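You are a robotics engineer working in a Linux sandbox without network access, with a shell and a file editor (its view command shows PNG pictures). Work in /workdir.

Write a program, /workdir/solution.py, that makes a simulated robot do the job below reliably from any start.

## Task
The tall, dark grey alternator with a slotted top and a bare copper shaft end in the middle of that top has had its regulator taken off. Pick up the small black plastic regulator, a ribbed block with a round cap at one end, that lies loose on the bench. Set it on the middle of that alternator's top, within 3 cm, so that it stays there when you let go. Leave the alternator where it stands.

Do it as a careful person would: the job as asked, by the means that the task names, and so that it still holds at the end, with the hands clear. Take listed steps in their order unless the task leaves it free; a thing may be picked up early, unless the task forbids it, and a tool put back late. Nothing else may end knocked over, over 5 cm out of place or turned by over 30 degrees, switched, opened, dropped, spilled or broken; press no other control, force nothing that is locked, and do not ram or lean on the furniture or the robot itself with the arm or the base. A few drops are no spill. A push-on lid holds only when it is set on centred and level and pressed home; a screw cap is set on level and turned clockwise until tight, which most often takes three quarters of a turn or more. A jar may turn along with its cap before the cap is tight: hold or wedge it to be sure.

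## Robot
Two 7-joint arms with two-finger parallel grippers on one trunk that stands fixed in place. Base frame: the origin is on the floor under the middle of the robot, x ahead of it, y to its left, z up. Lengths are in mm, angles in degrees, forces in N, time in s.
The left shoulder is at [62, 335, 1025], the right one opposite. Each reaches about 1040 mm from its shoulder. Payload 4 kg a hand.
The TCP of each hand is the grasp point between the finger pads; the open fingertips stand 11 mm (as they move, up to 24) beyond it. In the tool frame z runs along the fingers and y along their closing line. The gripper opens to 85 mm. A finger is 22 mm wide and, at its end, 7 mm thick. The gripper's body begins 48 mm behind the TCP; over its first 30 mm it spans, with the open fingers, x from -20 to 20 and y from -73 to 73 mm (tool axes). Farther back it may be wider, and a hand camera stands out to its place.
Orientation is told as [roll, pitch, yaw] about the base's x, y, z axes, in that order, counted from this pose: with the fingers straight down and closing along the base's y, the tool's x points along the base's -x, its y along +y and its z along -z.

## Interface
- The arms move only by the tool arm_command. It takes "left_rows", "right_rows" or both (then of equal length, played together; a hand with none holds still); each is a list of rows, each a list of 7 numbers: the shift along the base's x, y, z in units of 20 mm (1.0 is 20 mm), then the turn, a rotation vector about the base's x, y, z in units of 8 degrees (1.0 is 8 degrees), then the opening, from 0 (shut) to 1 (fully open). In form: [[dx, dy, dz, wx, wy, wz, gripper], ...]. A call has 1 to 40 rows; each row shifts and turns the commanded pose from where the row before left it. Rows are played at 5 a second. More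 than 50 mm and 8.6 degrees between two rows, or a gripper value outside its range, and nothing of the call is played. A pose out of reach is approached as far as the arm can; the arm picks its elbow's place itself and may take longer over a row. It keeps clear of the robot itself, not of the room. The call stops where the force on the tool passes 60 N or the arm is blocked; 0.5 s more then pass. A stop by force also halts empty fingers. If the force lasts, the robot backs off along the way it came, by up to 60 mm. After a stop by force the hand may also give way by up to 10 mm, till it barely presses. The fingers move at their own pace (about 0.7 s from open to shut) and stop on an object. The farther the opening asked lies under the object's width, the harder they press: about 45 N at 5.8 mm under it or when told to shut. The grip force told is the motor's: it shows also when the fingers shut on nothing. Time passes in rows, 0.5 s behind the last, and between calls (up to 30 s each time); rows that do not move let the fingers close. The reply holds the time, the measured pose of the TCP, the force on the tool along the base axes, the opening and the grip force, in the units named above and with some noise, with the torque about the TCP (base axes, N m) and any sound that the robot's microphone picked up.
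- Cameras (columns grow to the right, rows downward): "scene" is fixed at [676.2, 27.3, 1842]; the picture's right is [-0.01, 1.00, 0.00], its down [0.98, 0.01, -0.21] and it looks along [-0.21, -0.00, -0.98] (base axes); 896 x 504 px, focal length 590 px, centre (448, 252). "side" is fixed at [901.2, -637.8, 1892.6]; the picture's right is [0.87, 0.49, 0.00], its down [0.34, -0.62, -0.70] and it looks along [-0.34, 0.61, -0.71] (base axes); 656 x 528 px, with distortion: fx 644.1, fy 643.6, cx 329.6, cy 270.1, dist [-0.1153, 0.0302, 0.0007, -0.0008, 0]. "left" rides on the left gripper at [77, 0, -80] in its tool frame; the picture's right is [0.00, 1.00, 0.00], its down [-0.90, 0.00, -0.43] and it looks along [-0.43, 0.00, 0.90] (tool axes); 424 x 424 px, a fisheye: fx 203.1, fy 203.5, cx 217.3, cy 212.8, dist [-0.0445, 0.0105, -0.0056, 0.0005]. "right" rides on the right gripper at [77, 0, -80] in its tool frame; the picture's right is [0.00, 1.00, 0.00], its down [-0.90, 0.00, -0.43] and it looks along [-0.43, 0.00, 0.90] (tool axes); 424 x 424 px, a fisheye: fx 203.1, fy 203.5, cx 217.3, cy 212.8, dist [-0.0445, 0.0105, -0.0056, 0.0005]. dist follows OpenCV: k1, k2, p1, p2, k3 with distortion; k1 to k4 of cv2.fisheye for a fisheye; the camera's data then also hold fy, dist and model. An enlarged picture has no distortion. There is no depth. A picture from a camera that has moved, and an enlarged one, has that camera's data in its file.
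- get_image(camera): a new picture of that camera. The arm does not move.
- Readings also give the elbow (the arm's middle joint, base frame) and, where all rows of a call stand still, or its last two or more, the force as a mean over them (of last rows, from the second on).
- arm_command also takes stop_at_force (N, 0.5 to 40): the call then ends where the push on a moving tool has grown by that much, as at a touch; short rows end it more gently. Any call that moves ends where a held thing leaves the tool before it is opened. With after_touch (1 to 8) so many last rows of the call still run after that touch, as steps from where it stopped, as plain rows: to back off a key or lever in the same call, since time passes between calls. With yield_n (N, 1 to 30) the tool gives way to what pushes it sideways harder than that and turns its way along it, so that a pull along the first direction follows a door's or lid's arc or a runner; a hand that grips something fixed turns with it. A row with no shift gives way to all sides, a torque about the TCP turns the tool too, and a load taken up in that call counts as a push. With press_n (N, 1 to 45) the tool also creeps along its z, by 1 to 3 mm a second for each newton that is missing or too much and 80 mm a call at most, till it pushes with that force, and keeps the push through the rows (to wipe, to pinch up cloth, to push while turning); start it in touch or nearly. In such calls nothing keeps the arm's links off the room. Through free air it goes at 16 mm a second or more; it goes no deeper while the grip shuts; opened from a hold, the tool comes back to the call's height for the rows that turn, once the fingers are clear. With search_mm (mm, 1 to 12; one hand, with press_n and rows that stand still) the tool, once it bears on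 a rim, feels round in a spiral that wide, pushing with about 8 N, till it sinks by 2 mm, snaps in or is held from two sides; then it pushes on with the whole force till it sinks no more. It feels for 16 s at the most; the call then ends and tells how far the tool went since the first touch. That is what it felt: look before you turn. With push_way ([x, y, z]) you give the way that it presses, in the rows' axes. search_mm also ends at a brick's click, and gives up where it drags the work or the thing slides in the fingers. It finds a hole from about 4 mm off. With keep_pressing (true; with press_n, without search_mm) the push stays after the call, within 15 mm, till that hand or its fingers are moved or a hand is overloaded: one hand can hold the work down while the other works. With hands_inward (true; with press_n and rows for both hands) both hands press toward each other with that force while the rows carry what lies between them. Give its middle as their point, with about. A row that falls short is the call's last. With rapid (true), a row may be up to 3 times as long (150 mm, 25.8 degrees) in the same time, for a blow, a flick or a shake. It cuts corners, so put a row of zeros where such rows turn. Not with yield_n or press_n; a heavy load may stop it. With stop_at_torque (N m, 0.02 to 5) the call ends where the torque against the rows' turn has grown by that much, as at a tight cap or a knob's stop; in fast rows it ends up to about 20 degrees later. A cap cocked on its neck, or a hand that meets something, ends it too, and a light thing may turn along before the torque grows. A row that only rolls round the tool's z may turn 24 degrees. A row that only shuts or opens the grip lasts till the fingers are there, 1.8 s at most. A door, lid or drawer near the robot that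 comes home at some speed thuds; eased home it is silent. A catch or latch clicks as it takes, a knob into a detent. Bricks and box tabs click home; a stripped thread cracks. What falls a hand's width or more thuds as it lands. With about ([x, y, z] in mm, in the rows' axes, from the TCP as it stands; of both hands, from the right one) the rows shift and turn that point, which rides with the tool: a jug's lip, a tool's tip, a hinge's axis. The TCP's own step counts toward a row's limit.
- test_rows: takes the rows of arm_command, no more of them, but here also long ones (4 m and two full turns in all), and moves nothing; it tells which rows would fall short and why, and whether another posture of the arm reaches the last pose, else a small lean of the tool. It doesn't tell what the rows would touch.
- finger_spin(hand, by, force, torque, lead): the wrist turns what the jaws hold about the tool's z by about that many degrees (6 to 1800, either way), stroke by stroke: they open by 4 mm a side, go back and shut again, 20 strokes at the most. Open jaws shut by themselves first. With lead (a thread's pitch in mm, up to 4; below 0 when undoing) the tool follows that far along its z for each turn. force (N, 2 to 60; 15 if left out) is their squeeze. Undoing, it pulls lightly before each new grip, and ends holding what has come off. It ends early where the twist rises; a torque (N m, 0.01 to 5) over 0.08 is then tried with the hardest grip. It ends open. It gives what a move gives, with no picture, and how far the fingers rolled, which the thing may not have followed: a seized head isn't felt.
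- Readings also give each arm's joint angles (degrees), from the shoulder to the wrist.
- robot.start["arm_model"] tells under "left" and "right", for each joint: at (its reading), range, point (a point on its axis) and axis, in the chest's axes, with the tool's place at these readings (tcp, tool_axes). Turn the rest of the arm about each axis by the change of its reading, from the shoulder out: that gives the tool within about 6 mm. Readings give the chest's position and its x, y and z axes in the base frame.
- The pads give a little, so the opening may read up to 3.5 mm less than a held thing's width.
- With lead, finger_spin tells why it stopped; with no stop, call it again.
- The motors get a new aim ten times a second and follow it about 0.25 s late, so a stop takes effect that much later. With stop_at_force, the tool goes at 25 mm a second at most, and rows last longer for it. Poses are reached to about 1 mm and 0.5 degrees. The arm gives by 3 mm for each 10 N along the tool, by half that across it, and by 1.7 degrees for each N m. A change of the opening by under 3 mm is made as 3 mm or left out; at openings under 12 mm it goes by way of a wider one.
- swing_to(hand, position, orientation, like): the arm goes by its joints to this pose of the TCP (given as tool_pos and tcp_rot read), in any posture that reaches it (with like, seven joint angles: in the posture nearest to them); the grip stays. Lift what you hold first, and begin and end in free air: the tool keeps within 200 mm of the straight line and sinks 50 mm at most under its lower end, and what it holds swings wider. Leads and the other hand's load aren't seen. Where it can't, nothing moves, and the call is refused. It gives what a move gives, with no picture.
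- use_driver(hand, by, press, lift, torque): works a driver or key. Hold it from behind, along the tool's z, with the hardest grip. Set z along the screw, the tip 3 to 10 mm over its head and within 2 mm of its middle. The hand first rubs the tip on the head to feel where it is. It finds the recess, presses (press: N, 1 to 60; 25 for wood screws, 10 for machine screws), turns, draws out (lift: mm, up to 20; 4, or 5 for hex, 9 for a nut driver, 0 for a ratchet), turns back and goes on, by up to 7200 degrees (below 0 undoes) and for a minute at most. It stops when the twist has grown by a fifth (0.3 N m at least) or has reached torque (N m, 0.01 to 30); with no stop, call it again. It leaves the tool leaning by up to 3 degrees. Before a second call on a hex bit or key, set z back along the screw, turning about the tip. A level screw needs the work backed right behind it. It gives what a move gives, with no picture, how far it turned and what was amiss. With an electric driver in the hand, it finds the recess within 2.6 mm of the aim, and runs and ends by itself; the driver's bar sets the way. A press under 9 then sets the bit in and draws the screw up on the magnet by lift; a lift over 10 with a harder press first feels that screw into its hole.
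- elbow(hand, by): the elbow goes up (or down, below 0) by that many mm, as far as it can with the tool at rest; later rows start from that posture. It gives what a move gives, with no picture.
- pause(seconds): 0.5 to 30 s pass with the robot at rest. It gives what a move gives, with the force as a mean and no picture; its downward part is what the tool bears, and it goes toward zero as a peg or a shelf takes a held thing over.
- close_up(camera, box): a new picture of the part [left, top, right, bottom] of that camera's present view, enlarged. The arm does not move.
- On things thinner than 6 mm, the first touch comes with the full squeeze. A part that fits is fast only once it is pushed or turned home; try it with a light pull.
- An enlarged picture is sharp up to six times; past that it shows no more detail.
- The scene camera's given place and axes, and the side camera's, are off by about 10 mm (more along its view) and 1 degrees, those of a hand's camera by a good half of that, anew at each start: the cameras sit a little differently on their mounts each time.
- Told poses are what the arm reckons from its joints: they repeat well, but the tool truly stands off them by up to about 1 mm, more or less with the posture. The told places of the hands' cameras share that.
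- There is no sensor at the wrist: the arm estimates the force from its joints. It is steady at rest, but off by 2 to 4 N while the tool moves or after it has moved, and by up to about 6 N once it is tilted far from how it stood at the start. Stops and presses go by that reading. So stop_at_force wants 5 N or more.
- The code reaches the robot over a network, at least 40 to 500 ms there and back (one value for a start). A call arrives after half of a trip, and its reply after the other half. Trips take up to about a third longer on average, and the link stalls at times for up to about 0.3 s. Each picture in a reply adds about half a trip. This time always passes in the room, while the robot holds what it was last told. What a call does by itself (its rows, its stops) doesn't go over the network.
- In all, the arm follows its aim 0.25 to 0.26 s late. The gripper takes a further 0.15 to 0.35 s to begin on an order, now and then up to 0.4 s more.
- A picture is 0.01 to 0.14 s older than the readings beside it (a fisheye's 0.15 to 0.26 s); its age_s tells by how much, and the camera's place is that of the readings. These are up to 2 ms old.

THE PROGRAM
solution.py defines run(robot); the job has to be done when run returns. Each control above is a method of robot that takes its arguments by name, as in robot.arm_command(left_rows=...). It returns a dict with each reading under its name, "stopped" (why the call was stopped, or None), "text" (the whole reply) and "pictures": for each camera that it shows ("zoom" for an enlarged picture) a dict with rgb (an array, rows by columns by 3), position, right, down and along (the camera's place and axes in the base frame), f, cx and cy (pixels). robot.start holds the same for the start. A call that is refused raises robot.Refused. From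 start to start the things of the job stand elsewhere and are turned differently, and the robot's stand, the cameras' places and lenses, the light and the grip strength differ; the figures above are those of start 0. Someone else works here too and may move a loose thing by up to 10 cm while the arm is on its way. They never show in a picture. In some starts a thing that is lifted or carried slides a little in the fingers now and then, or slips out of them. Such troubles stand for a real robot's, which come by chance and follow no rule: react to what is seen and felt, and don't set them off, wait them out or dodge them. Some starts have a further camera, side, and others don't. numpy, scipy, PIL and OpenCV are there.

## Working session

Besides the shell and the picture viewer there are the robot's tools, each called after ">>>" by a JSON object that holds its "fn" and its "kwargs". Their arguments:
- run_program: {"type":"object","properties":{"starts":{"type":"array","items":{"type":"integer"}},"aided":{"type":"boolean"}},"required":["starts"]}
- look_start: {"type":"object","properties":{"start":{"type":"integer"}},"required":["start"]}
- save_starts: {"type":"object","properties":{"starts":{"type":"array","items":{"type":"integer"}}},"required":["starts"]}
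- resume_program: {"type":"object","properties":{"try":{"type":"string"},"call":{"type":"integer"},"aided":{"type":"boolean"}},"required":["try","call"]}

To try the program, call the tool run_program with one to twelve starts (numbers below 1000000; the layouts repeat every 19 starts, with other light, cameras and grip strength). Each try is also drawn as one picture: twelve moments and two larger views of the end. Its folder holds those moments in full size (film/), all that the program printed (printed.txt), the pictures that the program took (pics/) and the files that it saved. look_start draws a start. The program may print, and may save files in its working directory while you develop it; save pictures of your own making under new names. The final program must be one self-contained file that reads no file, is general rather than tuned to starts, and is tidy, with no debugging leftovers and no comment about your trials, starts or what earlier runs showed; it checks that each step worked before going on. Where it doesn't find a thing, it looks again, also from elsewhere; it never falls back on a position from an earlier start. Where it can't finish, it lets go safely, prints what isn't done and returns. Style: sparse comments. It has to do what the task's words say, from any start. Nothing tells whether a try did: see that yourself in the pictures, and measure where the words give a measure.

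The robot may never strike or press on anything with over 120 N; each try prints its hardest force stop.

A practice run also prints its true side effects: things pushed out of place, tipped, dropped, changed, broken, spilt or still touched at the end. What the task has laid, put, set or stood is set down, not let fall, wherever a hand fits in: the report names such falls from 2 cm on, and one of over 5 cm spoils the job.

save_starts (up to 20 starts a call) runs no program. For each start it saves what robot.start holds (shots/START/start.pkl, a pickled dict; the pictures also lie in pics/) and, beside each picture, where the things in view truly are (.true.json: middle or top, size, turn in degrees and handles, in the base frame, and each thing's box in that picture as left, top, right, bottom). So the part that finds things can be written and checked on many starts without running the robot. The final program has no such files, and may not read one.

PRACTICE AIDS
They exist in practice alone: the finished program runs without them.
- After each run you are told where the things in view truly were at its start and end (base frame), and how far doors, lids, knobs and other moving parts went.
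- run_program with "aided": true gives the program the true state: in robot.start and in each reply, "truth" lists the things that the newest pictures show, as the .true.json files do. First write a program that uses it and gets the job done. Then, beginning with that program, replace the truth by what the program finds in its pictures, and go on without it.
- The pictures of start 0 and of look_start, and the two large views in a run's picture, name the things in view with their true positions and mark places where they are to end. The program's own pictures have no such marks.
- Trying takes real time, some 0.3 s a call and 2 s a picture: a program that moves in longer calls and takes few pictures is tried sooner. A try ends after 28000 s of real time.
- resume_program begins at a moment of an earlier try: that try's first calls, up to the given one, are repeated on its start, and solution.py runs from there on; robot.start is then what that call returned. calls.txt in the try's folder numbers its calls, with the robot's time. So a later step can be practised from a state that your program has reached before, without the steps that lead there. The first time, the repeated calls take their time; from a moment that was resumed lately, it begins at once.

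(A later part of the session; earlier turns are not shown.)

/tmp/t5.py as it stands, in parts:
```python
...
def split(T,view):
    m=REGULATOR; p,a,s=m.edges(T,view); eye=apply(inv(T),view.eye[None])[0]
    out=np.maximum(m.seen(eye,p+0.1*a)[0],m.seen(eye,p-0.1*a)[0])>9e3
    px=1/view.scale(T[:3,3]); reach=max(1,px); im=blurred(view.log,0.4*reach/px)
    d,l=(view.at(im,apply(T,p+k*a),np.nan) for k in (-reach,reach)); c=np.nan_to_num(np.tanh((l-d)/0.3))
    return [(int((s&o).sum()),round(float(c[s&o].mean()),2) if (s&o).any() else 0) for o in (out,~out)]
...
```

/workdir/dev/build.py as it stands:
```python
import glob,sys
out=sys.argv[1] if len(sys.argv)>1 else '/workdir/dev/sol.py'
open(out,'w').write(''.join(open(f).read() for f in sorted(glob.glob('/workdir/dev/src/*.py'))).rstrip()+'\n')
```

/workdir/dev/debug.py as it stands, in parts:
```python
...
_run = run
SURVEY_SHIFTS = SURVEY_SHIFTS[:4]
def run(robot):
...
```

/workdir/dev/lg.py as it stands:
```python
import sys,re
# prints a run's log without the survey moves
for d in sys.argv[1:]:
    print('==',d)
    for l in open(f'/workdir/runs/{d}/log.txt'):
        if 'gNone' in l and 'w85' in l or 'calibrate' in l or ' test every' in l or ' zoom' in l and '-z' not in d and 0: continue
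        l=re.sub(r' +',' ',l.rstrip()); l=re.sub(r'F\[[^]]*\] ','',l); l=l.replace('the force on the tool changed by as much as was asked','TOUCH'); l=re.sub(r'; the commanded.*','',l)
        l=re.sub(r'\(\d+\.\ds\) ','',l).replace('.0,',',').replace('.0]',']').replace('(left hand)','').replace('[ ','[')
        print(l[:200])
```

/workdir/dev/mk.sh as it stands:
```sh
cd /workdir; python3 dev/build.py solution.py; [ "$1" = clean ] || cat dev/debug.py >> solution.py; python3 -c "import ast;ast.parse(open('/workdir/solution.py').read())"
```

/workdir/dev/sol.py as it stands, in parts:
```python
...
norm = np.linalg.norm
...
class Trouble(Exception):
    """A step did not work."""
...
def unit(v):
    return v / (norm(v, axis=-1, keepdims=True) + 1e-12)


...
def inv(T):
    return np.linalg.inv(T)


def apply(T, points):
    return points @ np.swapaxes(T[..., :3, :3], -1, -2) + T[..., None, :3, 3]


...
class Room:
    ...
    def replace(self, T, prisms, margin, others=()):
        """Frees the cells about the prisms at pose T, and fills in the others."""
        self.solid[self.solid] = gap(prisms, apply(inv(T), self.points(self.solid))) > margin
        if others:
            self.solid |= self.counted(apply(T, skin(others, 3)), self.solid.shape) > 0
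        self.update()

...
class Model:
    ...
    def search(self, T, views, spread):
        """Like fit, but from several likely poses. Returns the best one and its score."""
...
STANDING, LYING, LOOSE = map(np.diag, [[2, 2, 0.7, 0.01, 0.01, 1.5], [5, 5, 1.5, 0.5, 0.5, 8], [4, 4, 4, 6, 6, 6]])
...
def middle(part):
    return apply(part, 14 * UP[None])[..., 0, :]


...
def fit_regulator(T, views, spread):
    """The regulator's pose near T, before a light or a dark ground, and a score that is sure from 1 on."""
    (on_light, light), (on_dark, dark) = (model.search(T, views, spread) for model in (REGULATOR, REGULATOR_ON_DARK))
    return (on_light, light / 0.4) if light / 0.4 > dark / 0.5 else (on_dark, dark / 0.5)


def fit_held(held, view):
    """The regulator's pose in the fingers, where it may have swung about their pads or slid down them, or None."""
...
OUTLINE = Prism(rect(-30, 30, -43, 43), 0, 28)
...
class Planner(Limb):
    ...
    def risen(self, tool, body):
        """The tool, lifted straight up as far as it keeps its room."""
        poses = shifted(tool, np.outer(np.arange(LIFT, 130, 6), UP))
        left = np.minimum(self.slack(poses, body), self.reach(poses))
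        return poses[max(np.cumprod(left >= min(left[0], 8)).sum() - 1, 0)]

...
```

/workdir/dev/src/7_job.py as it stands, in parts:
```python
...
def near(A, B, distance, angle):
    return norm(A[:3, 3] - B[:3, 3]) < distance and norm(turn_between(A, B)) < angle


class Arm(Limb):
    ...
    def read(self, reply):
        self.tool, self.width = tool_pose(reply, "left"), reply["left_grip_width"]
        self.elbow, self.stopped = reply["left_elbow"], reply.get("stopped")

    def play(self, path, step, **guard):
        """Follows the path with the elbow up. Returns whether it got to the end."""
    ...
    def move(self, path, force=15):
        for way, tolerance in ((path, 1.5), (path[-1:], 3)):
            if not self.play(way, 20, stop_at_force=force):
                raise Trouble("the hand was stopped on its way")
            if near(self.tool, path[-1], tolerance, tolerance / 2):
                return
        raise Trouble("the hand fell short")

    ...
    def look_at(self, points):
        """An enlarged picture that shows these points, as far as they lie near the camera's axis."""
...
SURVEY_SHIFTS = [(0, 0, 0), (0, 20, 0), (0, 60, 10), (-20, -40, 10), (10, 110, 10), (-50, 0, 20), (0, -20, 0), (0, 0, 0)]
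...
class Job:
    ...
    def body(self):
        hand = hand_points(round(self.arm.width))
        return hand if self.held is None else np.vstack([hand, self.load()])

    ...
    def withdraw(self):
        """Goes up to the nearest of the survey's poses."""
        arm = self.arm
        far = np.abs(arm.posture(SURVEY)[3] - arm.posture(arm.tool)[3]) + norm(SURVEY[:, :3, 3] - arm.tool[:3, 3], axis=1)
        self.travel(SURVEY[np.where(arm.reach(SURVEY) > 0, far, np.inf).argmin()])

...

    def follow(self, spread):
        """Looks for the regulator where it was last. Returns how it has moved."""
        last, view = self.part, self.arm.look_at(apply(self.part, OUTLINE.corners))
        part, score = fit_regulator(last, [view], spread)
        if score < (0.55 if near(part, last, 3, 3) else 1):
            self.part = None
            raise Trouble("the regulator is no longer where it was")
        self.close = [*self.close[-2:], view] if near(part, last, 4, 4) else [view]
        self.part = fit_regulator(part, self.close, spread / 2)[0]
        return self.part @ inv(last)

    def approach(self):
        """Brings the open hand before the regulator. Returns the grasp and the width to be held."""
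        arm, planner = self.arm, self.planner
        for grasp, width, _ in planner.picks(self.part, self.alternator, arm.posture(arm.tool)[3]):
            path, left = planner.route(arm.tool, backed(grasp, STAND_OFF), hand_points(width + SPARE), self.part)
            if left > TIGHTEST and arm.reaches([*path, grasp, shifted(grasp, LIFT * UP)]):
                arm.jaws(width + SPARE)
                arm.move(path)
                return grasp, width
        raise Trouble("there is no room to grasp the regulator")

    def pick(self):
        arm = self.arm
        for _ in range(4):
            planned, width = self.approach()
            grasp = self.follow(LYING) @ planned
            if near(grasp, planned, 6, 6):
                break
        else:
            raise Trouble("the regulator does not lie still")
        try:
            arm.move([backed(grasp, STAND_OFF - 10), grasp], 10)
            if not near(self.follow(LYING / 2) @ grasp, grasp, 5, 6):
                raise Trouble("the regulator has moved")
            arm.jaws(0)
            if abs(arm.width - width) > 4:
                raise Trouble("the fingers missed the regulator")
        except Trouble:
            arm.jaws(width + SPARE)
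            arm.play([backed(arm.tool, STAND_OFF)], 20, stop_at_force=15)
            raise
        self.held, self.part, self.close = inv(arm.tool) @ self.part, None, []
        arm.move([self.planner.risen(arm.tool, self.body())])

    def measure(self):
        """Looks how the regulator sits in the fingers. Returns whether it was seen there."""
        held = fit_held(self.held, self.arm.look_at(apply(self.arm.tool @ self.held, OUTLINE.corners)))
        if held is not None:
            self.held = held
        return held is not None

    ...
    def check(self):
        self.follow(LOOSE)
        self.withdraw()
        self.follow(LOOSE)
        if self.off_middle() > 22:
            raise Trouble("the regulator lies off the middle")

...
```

```bash
cd /workdir; python3 - <<'EOF'
p='dev/src/7_job.py'; s=open(p).read()
old=s[s.index('    def follow(self, spread):'):s.index('    def approach(self):')]
new='''    def follow(self, spread, least=0.45):
        """Looks for the regulator where it was last. Returns how it has moved."""
        last, view = self.part, self.arm.look_at(apply(self.part, OUTLINE.corners))
        part, score = fit_regulator(last, [view], spread)
        aside = np.cross(middle(part) - middle(last), unit(middle(last) - view.eye))
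        still = norm(aside) < 3.5 and near(part, last, 8, 4)
        if score < (least if still else 1):
            self.part = None
            raise Trouble("the regulator is no longer where it was")
        self.close = [*self.close[-2:], view] if still else [view]
        self.part = max((fit_regulator(T, self.close, spread / 2) for T in (part, last)), key=lambda f: f[1])[0]
        return self.part @ inv(last)

'''
s=s.replace(old,new)
s=s.replace("        arm.move([self.planner.risen(arm.tool, self.body())])\n","""        arm.play([self.planner.risen(arm.tool, self.body())], 20, stop_at_force=12)
        if arm.width < width - 8:
            raise Trouble("the regulator slipped from the fingers")
""")
s=s.replace("""        self.withdraw()
        self.follow(LOOSE)
""","""        self.withdraw()
        self.follow(LOOSE, 0.9)
""")
open(p,'w').write(s)
EOF
grep -h "left the tool" runs/01[5-9]*/log.txt runs/02*/log.txt | cut -c1-190 | sed 's/F\[[^]]*\]//' | head -20; grep -B3 "no longer where\|has moved\|not lie still" runs/017_start2/log.txt runs/017_start5/log.txt runs/017_start18/log.txt runs/018_start18/log.txt | cut -c1-200 | head -40
```

```text
#49 111.8s 30rows g15 [701.7 116.6 955.4] lean 30 az 223 flip q7 -81.9  w0.0 | reg [711.0, 101.0, 894.0] yaw -6.0 tilt 0 stopped in row 3 (left hand): the held thing left t
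#175 450.8s 15rows g15 [587.4  93.7 978.2] lean 17 az 188 flip q567 [10, 55, -42]  w0.0 | reg [594.0, 98.0, 894.0] yaw 92.0 tilt 0 stopped in row 6 (left hand): the held th
#58 151.1s 4rows g15 [737.7 124.2 954.6] lean 32 az 101 flip q567 [-36, 74, 84]  w2.4 | reg [736.0, 109.0, 894.0] yaw -152.0 tilt 0 stopped in row 3 (left hand): the held th
#268 692.9s 15rows g15 [739.1 125.6 936. ] lean 66 az 141 flip q567 [-128, 39, 155]  w22.8 | reg [771.0, 96.0, 894.0] yaw -78.0 tilt 0 stopped in row 5 (left hand): the held
#330 842.8s 8rows g15 [738.9 161.8 956.3] lean 27 az 159 low q567 [-13, 43, 146]  w0.0 | reg [772.0, 147.0, 894.0] yaw -61.0 tilt 0 stopped in row 8 (left hand): the held th
runs/017_start2/log.txt-   fit_regulator (0.4s) #46 score 0.71 err [ 1.6 -2.1 -7. ] tilt 168/0 yaw 2/-178.0
runs/017_start2/log.txt-#47 94.9s 6rows gNone [698.5 113.6 909.3] lean 26 az 100 low q7 -83.7 F[-0.8, 2.6, -1.1] w64.3 | reg [699.0, 95.0, 894.0] yaw -178.0 tilt 0   
runs/017_start2/log.txt-#48 97.9s 3rows g15 [694.9 137.9 958.7] lean 26 az 100 low q7 -84.9 F[0.0, 0.2, -1.2] w64.3 | reg [699.0, 95.0, 894.0] yaw -178.0 tilt 0   
runs/017_start2/log.txt:>> Not yet: the regulator is no longer where it was.
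--
runs/017_start2/log.txt-   fit_regulator (0.9s) #96 score 0.44 err [-0.1 -0.4 -4.1] tilt 167/0 yaw -1/-178.0
runs/017_start2/log.txt-#97 212.2s 6rows gNone [697.7 120.3 911.2] lean 29 az 99 low q7 -81.5 F[-0.7, 0.4, -1.4] w64.3 | reg [699.0, 95.0, 894.0] yaw -178.0 tilt 0   
runs/017_start2/log.txt-#98 215.0s 3rows g15 [693.5 147.2 959.5] lean 29 az 99 low q7 -82.5 F[-1.0, 0.9, -1.8] w64.3 | reg [699.0, 95.0, 894.0] yaw -178.0 tilt 0   
runs/017_start2/log.txt:>> Not yet: the regulator is no longer where it was.
--
runs/017_start2/log.txt-   fit_regulator (0.4s) #147 score 0.64 err [-2.  -5.5 -2. ] tilt 167/0 yaw -5/-178.0
runs/017_start2/log.txt-#148 334.7s 6rows gNone [698.  115.9 912.6] lean 28 az 101 low q7 -90.7 F[-1.2, 0.8, -0.2] w64.3 | reg [699.0, 95.0, 894.0] yaw -178.0 tilt 0   
runs/017_start2/log.txt-#149 337.5s 3rows g15 [693.3 141.1 961.4] lean 28 az 100 low q7 -91.5 F[-0.6, 0.5, -1.2] w64.3 | reg [699.0, 95.0, 894.0] yaw -178.0 tilt 0   
runs/017_start2/log.txt:>> Not yet: the regulator is no longer where it was.
--
runs/017_start2/log.txt-   fit_regulator (0.6s) #197 score 0.79 err [-0.4  4.8 -8.3] tilt 167/0 yaw 4/-178.0
runs/017_start2/log.txt-#198 452.8s 6rows gNone [698.1 115.  910.7] lean 27 az 101 low q7 -94.3 F[0.1, -0.2, 0.0] w64.3 | reg [699.0, 95.0, 894.0] yaw -178.0 tilt 0   
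runs/017_start2/log.txt-#199 455.6s 3rows g15 [693.5 140.1 959.6] lean 27 az 101 low q7 -94.5 F[-0.3, -0.2, -0.1] w64.3 | reg [699.0, 95.0, 894.0] yaw -178.0 tilt 0   
runs/017_start2/log.txt:>> Not yet: the regulator is no longer where it was.
--
runs/017_start5/log.txt-   fit_regulator (0.4s) #46 score 0.58 err [-1.6  1.8 -5.8] tilt 168/0 yaw 11/-162.0
runs/017_start5/log.txt-#47 105.1s 6rows gNone [738.2 134.3 910.5] lean 31 az 105 low q7 -86.3 F[1.4, -0.2, 0.7] w64.4 | reg [744.0, 110.0, 894.0] yaw -162.0 tilt 0   
runs/017_start5/log.txt-#48 108.1s 3rows g15 [731.1 161.7 958.3] lean 31 az 105 low q7 -87.3 F[0.1, -0.3, 1.2] w64.4 | reg [744.0, 110.0, 894.0] yaw -162.0 tilt 0   
runs/017_start5/log.txt:>> Not yet: the regulator is no longer where it was.
--
runs/017_start5/log.txt-   fit_regulator (0.7s) #96 score 0.34 err [ 1.1  6.2 -5.9] tilt 167/0 yaw 15/-162.0
runs/017_start5/log.txt-#97 232.6s 6rows gNone [738.4 134.  911.1] lean 28 az 108 low q7 -97.0 F[1.2, -0.7, 2.3] w64.4 | reg [744.0, 110.0, 894.0] yaw -162.0 tilt 0   
runs/017_start5/log.txt-#98 235.6s 3rows g15 [730.6 158.7 959.1] lean 28 az 108 low q7 -97.7 F[1.5, -0.2, 0.9] w64.4 | reg [744.0, 110.0, 894.0] yaw -162.0 tilt 0   
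runs/017_start5/log.txt:>> Not yet: the regulator is no longer where it was.
--
runs/017_start5/log.txt-   fit_regulator (0.4s) #147 score 0.29 err [-1.7  4.4 -5.1] tilt 168/0 yaw 13/-162.0
runs/017_start5/log.txt-#148 361.4s 6rows gNone [738.3 134.3 910.7] lean 29 az 107 low q7 -101.7 F[1.0, -0.9, 1.6] w64.4 | reg [744.0, 110.0, 894.0] yaw -162.0 tilt 0   
runs/017_start5/log.txt-#149 364.4s 3rows g15 [730.9 160.5 959.6] lean 29 az 107 low q7 -102.1 F[1.4, -0.3, 0.8] w64.4 | reg [744.0, 110.0, 894.0] yaw -162.0 tilt 0   
runs/017_start5/log.txt:>> Not yet: the regulator is no longer where it was.
--
runs/017_start5/log.txt-   fit_regulator (0.5s) #198 score 0.49 err [-2.2  4.  -6.2] tilt 168/0 yaw 10/-162.0
runs/017_start5/log.txt-#199 487.3s 6rows gNone [738.6 130.9 910.4] lean 29 az 105 low q7 -100.4 F[1.2, 0.3, 1.9] w64.4 | reg [744.0, 110.0, 894.0] yaw -162.0 tilt 0   
runs/017_start5/log.txt-#200 490.3s 3rows g15 [731.7 157.4 959.5] lean 29 az 105 low q7 -100.6 F[1.4, -1.3, 0.7] w64.4 | reg [744.0, 110.0, 894.0] yaw -162.0 tilt 0   
runs/017_start5/log.txt:>> Not yet: the regulator is no longer where it was.
--
```

```bash
cd /workdir; cat > /tmp/t17.py <<'EOF'
import re,glob,sys,numpy as np
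n=0
for f in sorted(glob.glob('/workdir/runs/*/log.txt')):
    if f.split('/')[3][:3]<sys.argv[1]: continue
    n+=1; last=None
    for l in open(f):
        m=re.search(r'reg \[([^\]]*)\]',l)
        if m:
            p=np.array(eval(m[1]))
            if last is not None and np.linalg.norm(p-last)>6: print(f.split('/')[3],last,l[:150].strip())
            last=p
        w=re.search(r' w(\d+\.\d) ',l)
        if w and 'gNone' in l and float(w[1])<46: break
print(n)
EOF
python3 /tmp/t17.py 000 | cut -c1-220
```

```text
015_start2 [699.  95. 894.] #41 89.0s 27rows g15 [690.6  93.2 958. ] lean 32 az 107 flip q7 72.2 F[1.2, 0.8, -1.5] w51.2 | reg [719.0, 72.0, 894.0] yaw 180.0 tilt 0
022_start21 [699.  95. 894.] #52 145.4s 9rows g15 [690.1 130.7 958.2] lean 27 az 110 flip q567 [-30, 62, 76] F[-0.8, 0.9, -0.6] w64.3 | reg [746.0, 120.0, 894.0] yaw -167.0 tilt 0
022_start23 [667.  99. 894.] #52 134.6s 11rows g15 [655.5 156.6 956.5] lean 32 az 103 flip q567 [-37, 63, 94] F[-0.1, 0.1, 1.2] w51.1 | reg [662.0, 56.0, 894.0] yaw 3.0 tilt 0
022_start23 [662.  56. 894.] #54 zoom | reg [660.0, 42.0, 894.0] yaw 2.0 tilt 0
55
```

```bash
cd /workdir; for r in 022_start21 022_start23; do python3 dev/lg.py $r | sed -n '/picks/,$p' | head -24 | cut -c1-190; done
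```

```text
 picks 12
 w42 [698.8 107.6 909.4] lean 27 az 110 flip roll 76 slack 10.1
 w42 [698.6 108.7 909.6] lean 28 az 107 flip roll 80 slack 11.1
 w29 [699.9 67.5 911.2] lean 31 az 106 flip roll 80 slack 10.1
 route 24 poses left 13.5
#50 132.8s 6rows gNone [667.7 126. 1232.4] lean 25 az 180 low q567 [3, 94, 102] w64.3 | reg [699, 95, 894] yaw -178.0 tilt 0
#51 140.5s 15rows g15 [671.6 128.4 1058.8] lean 21 az 126 flip q567 [-19, 71, 80] w64.3 | reg [699, 95, 894] yaw -178.0 tilt 0
#52 145.4s 9rows g15 [690.1 130.7 958.2] lean 27 az 110 flip q567 [-30, 62, 76] w64.3 | reg [746, 120, 894] yaw -167.0 tilt 0
#54 zoom | reg [746, 120, 894] yaw -167.0 tilt 0
 fit_regulator #54 1v score 0.09 err [-39.3 -17.6 0.9] tilt 0/0 yaw 170/-167.0
>> Not yet: the regulator is no longer where it was.
 route 35 poses left 7.2
#55 155.1s 15rows g15 [644.8 58. 1064.2] lean 22 az 136 flip q567 [-9, 65, 105] w64.3 | reg [746, 120, 894] yaw -167.0 tilt 0
#56 161.1s 15rows g15 [630.1 -4.1 1178.1] lean 25 az 164 low q567 [11, 81, 139] w64.3 | reg [746, 120, 894] yaw -167.0 tilt 0
#57 164.2s 5rows g15 [623.9 -39.5 1225. ] lean 28 az 170 low q567 [18, 93, 154] w64.3 | reg [746, 120, 894] yaw -167.0 tilt 0
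 find_alternator bench 879.8 [676.1 -56.4 1023.4] rpy [-0. -0. 12.1] true [675, -58, 956]
 likely_places [746.5 121.6 888.4]/168 [630.4 -292.4 889.4]/168
 new_lumps [750.2 121.6 890.1]/9 [662.3 -62.8 1002.4]/0
 route 52 poses left 58.4
#94 242.2s 15rows g15 [642. 180.3 1225.1] lean 22 az 180 flip q567 [-13, 91, -30] w85.1 | reg [746, 120, 894] yaw -167.0 tilt 0
#95 246.0s 15rows g15 [650.7 167.9 1225.8] lean 23 az 180 flip q567 [-6, 90, 26] w85.1 | reg [746, 120, 894] yaw -167.0 tilt 0
#96 249.7s 15rows g15 [660.7 155.8 1230. ] lean 25 az 180 low q567 [1, 90, 80] w85.1 | reg [746, 120, 894] yaw -167.0 tilt 0
#97 251.8s 7rows g15 [667.2 147.7 1232.4] lean 25 az 180 low q567 [4, 91, 102] w85.1 | reg [746, 120, 894] yaw -167.0 tilt 0
#99 zoom | reg [746, 120, 894] yaw -167.0 tilt 0
 picks 8
 w29 [661.8 129. 910.5] lean 32 az 104 flip roll 94 slack 9.9
 w29 [661.8 128. 911.1] lean 31 az 107 flip roll 91 slack 10.2
 w42 [664.5 93.9 908.7] lean 37 az 117 flip roll 91 slack 12.8
 route 26 poses left 9.9
#50 121.3s 6rows gNone [669.6 126.1 1233.3] lean 25 az 180 low q567 [4, 94, 101] w51.1 | reg [667, 99, 894] yaw 8.0 tilt 0
#51 128.9s 15rows g15 [633.1 154.6 1063. ] lean 23 az 120 flip q567 [-22, 69, 91] w51.1 | reg [667, 99, 894] yaw 8.0 tilt 0
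#52 134.6s 11rows g15 [655.5 156.6 956.5] lean 32 az 103 flip q567 [-37, 63, 94] w51.1 | reg [662, 56, 894] yaw 3.0 tilt 0
#54 zoom | reg [660, 42, 894] yaw 2.0 tilt 0
 fit_regulator #54 1v score 0.16 err [1.1 47.7 2.8] tilt 0/0 yaw 5/2.0
>> Not yet: the regulator is no longer where it was.
 route 33 poses left 7.6
#55 145.5s 15rows g15 [615.9 86.1 1067.6] lean 22 az 129 flip q567 [-12, 64, 115] w51.1 | reg [660, 42, 894] yaw 2.0 tilt 0
#56 153.0s 15rows g15 [636.5 -28.6 1194.8] lean 26 az 167 low q567 [13, 89, 146] w51.1 | reg [660, 42, 894] yaw 2.0 tilt 0
#57 155.0s 3rows g15 [623. -38.3 1226.5] lean 28 az 170 low q567 [16, 93, 154] w51.1 | reg [660, 42, 894] yaw 2.0 tilt 0
 find_alternator bench 881.3 [625.2 -58.3 1024.9] rpy [-0. -0. 12.1] true [625, -58, 956]
 likely_places [658.4 42. 890.7]/168 [477.8 547. 890.8]/168 [569.3 -298. 890.9]/167
 new_lumps [660.5 44.5 891.2]/4 [613.4 -64.1 1003.6]/0
 route 65 poses left 68.8
#94 224.7s 15rows g15 [621.9 173.9 1217.9] lean 23 az 183 flip q567 [-10, 87, -31] w85.0 | reg [660, 42, 894] yaw 2.0 tilt 0
#95 228.3s 15rows g15 [615.4 144.9 1216.6] lean 26 az 183 flip q567 [0, 82, 20] w85.0 | reg [660, 42, 894] yaw 2.0 tilt 0
#96 232.0s 15rows g15 [611.5 116. 1215.2] lean 29 az 186 low q567 [9, 78, 71] w85.0 | reg [660, 42, 894] yaw 2.0 tilt 0
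#97 235.6s 15rows g15 [609.3 95.3 1213.7] lean 32 az 186 low q567 [18, 76, 123] w85.0 | reg [660, 42, 894] yaw 2.0 tilt 0
#98 237.1s 5rows g15 [608.7 90.2 1213.7] lean 33 az 186 low q567 [21, 74, 140] w85.0 | reg [660, 42, 894] yaw 2.0 tilt 0Exception ignored on flushing sys.stdout:
BrokenPipeError: [Errno 32] Broken pipe
```

```bash
cd /workdir; python3 - <<'EOF'
p='dev/src/7_job.py'; s=open(p).read()
s=s.replace("""        held = fit_held(self.held, self.arm.look_at(apply(self.arm.tool @ self.held, OUTLINE.corners)))
""","""        view = self.arm.look_at(apply(self.arm.tool @ self.held, OUTLINE.corners))
        if self.arm.width < 8:
            raise Trouble("the regulator slipped from the fingers")
        held = fit_held(self.held, view)
""")
open(p,'w').write(s)
p='dev/debug.py'; s=open(p).read()
s=s.replace("SURVEY_SHIFTS = SURVEY_SHIFTS[:4]","SURVEY_SHIFTS = SURVEY_SHIFTS[:6]")
open(p,'w').write(s)
EOF
sh dev/mk.sh; df -h /workdir | tail -1; du -sh runs
```

```text
/dev/vda        252G  4.1G   78G   5% /
2.4G	runs
```

>>> {"fn": "run_program", "kwargs": {"starts": [57], "aided": true}}

```text
start 57: the program ran to its end; ended at 221 s after 80 calls; force stops 0; side effects: none; picture: runs/025_start57/film.png
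truly, at the start (base frame, mm): spare regulator middle [724.0, 144.0, 894.0], turned 9.0 degrees; dirty alternator middle [675.0, -8.0, 956.0], turned -78.0 degrees; black test probe middle [619.0, 39.0, 885.0], turned -26.0 degrees; red test probe middle [584.0, 101.0, 885.0], turned -22.0 degrees; hand impact driver middle [659.0, -264.0, 895.0], turned -75.0 degrees
truly, at the end (base frame, mm): spare regulator middle [676.0, -7.0, 1037.0], turned 53.0 degrees; dirty alternator middle [675.0, -8.0, 956.0], turned -78.0 degrees; cordless impact wrench middle [820.0, 93.0, 1013.0], turned 105.0 degrees; wrench socket middle [787.0, 213.0, 1070.0], turned to 0.0 degrees (shut 0.0, open 360.0); black test probe middle [619.0, 39.0, 885.0], turned -26.0 degrees; red test probe middle [584.0, 101.0, 885.0], turned -22.0 degrees; vented cover middle [789.0, -55.0, 891.0], turned -82.0 degrees; small nut middle [804.0, 10.0, 882.0], turned -90.0 degrees; battery release button middle [811.0, 124.0, 914.0], slid to -0.0 (shut 0.0, open 2.0); wrench battery middle [824.0, 76.0, 901.0], turned 105.0 degrees; hand impact driver middle [659.0, -264.0, 895.0], turned -75.0 degrees; rear housing middle [835.0, -228.0, 917.0], turned 98.0 degrees; plain cover middle [893.0, -116.0, 898.0], turned -89.0 degrees; claw rotor middle [951.0, 7.0, 944.0], turned -120.0 degrees; red screwdriver middle [665.0, -341.0, 893.0], turned -74.0 degrees; multimeter dial middle [703.0, 262.0, 915.0], turned to 0.0 degrees (shut -100.0, open 100.0)
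truly, parts that move: wrench trigger slides from 0 (shut) to 7 (open) mm: -0 at the start, -0 to -0 on the way, -0 at the end; wrench socket turns from 0 (shut) to 360 (open) degrees: 0 at the start, 0 to 0 on the way, 0 at the end; battery release button slides from 0 (shut) to 2 (open) mm: -0 at the start, -0 to -0 on the way, -0 at the end; multimeter dial turns from -100 (shut) to 100 (open) degrees: 0 at the start, 0 to 0 on the way, 0 at the end; yellow hold button slides from 0 (shut) to 2 (open) mm: -0 at the start, -0 to -0 on the way, -0 at the end; red spray button slides from 0 (shut) to 2 (open) mm: -0 at the start, -0 to -0 on the way, -0 at the end; red tin lid turns from 0 (shut) to 180 (open) degrees: 180 at the start, 180 to 180 on the way, 180 at the end
Done: the regulator rests on the alternator, 2 mm from the middle.
```

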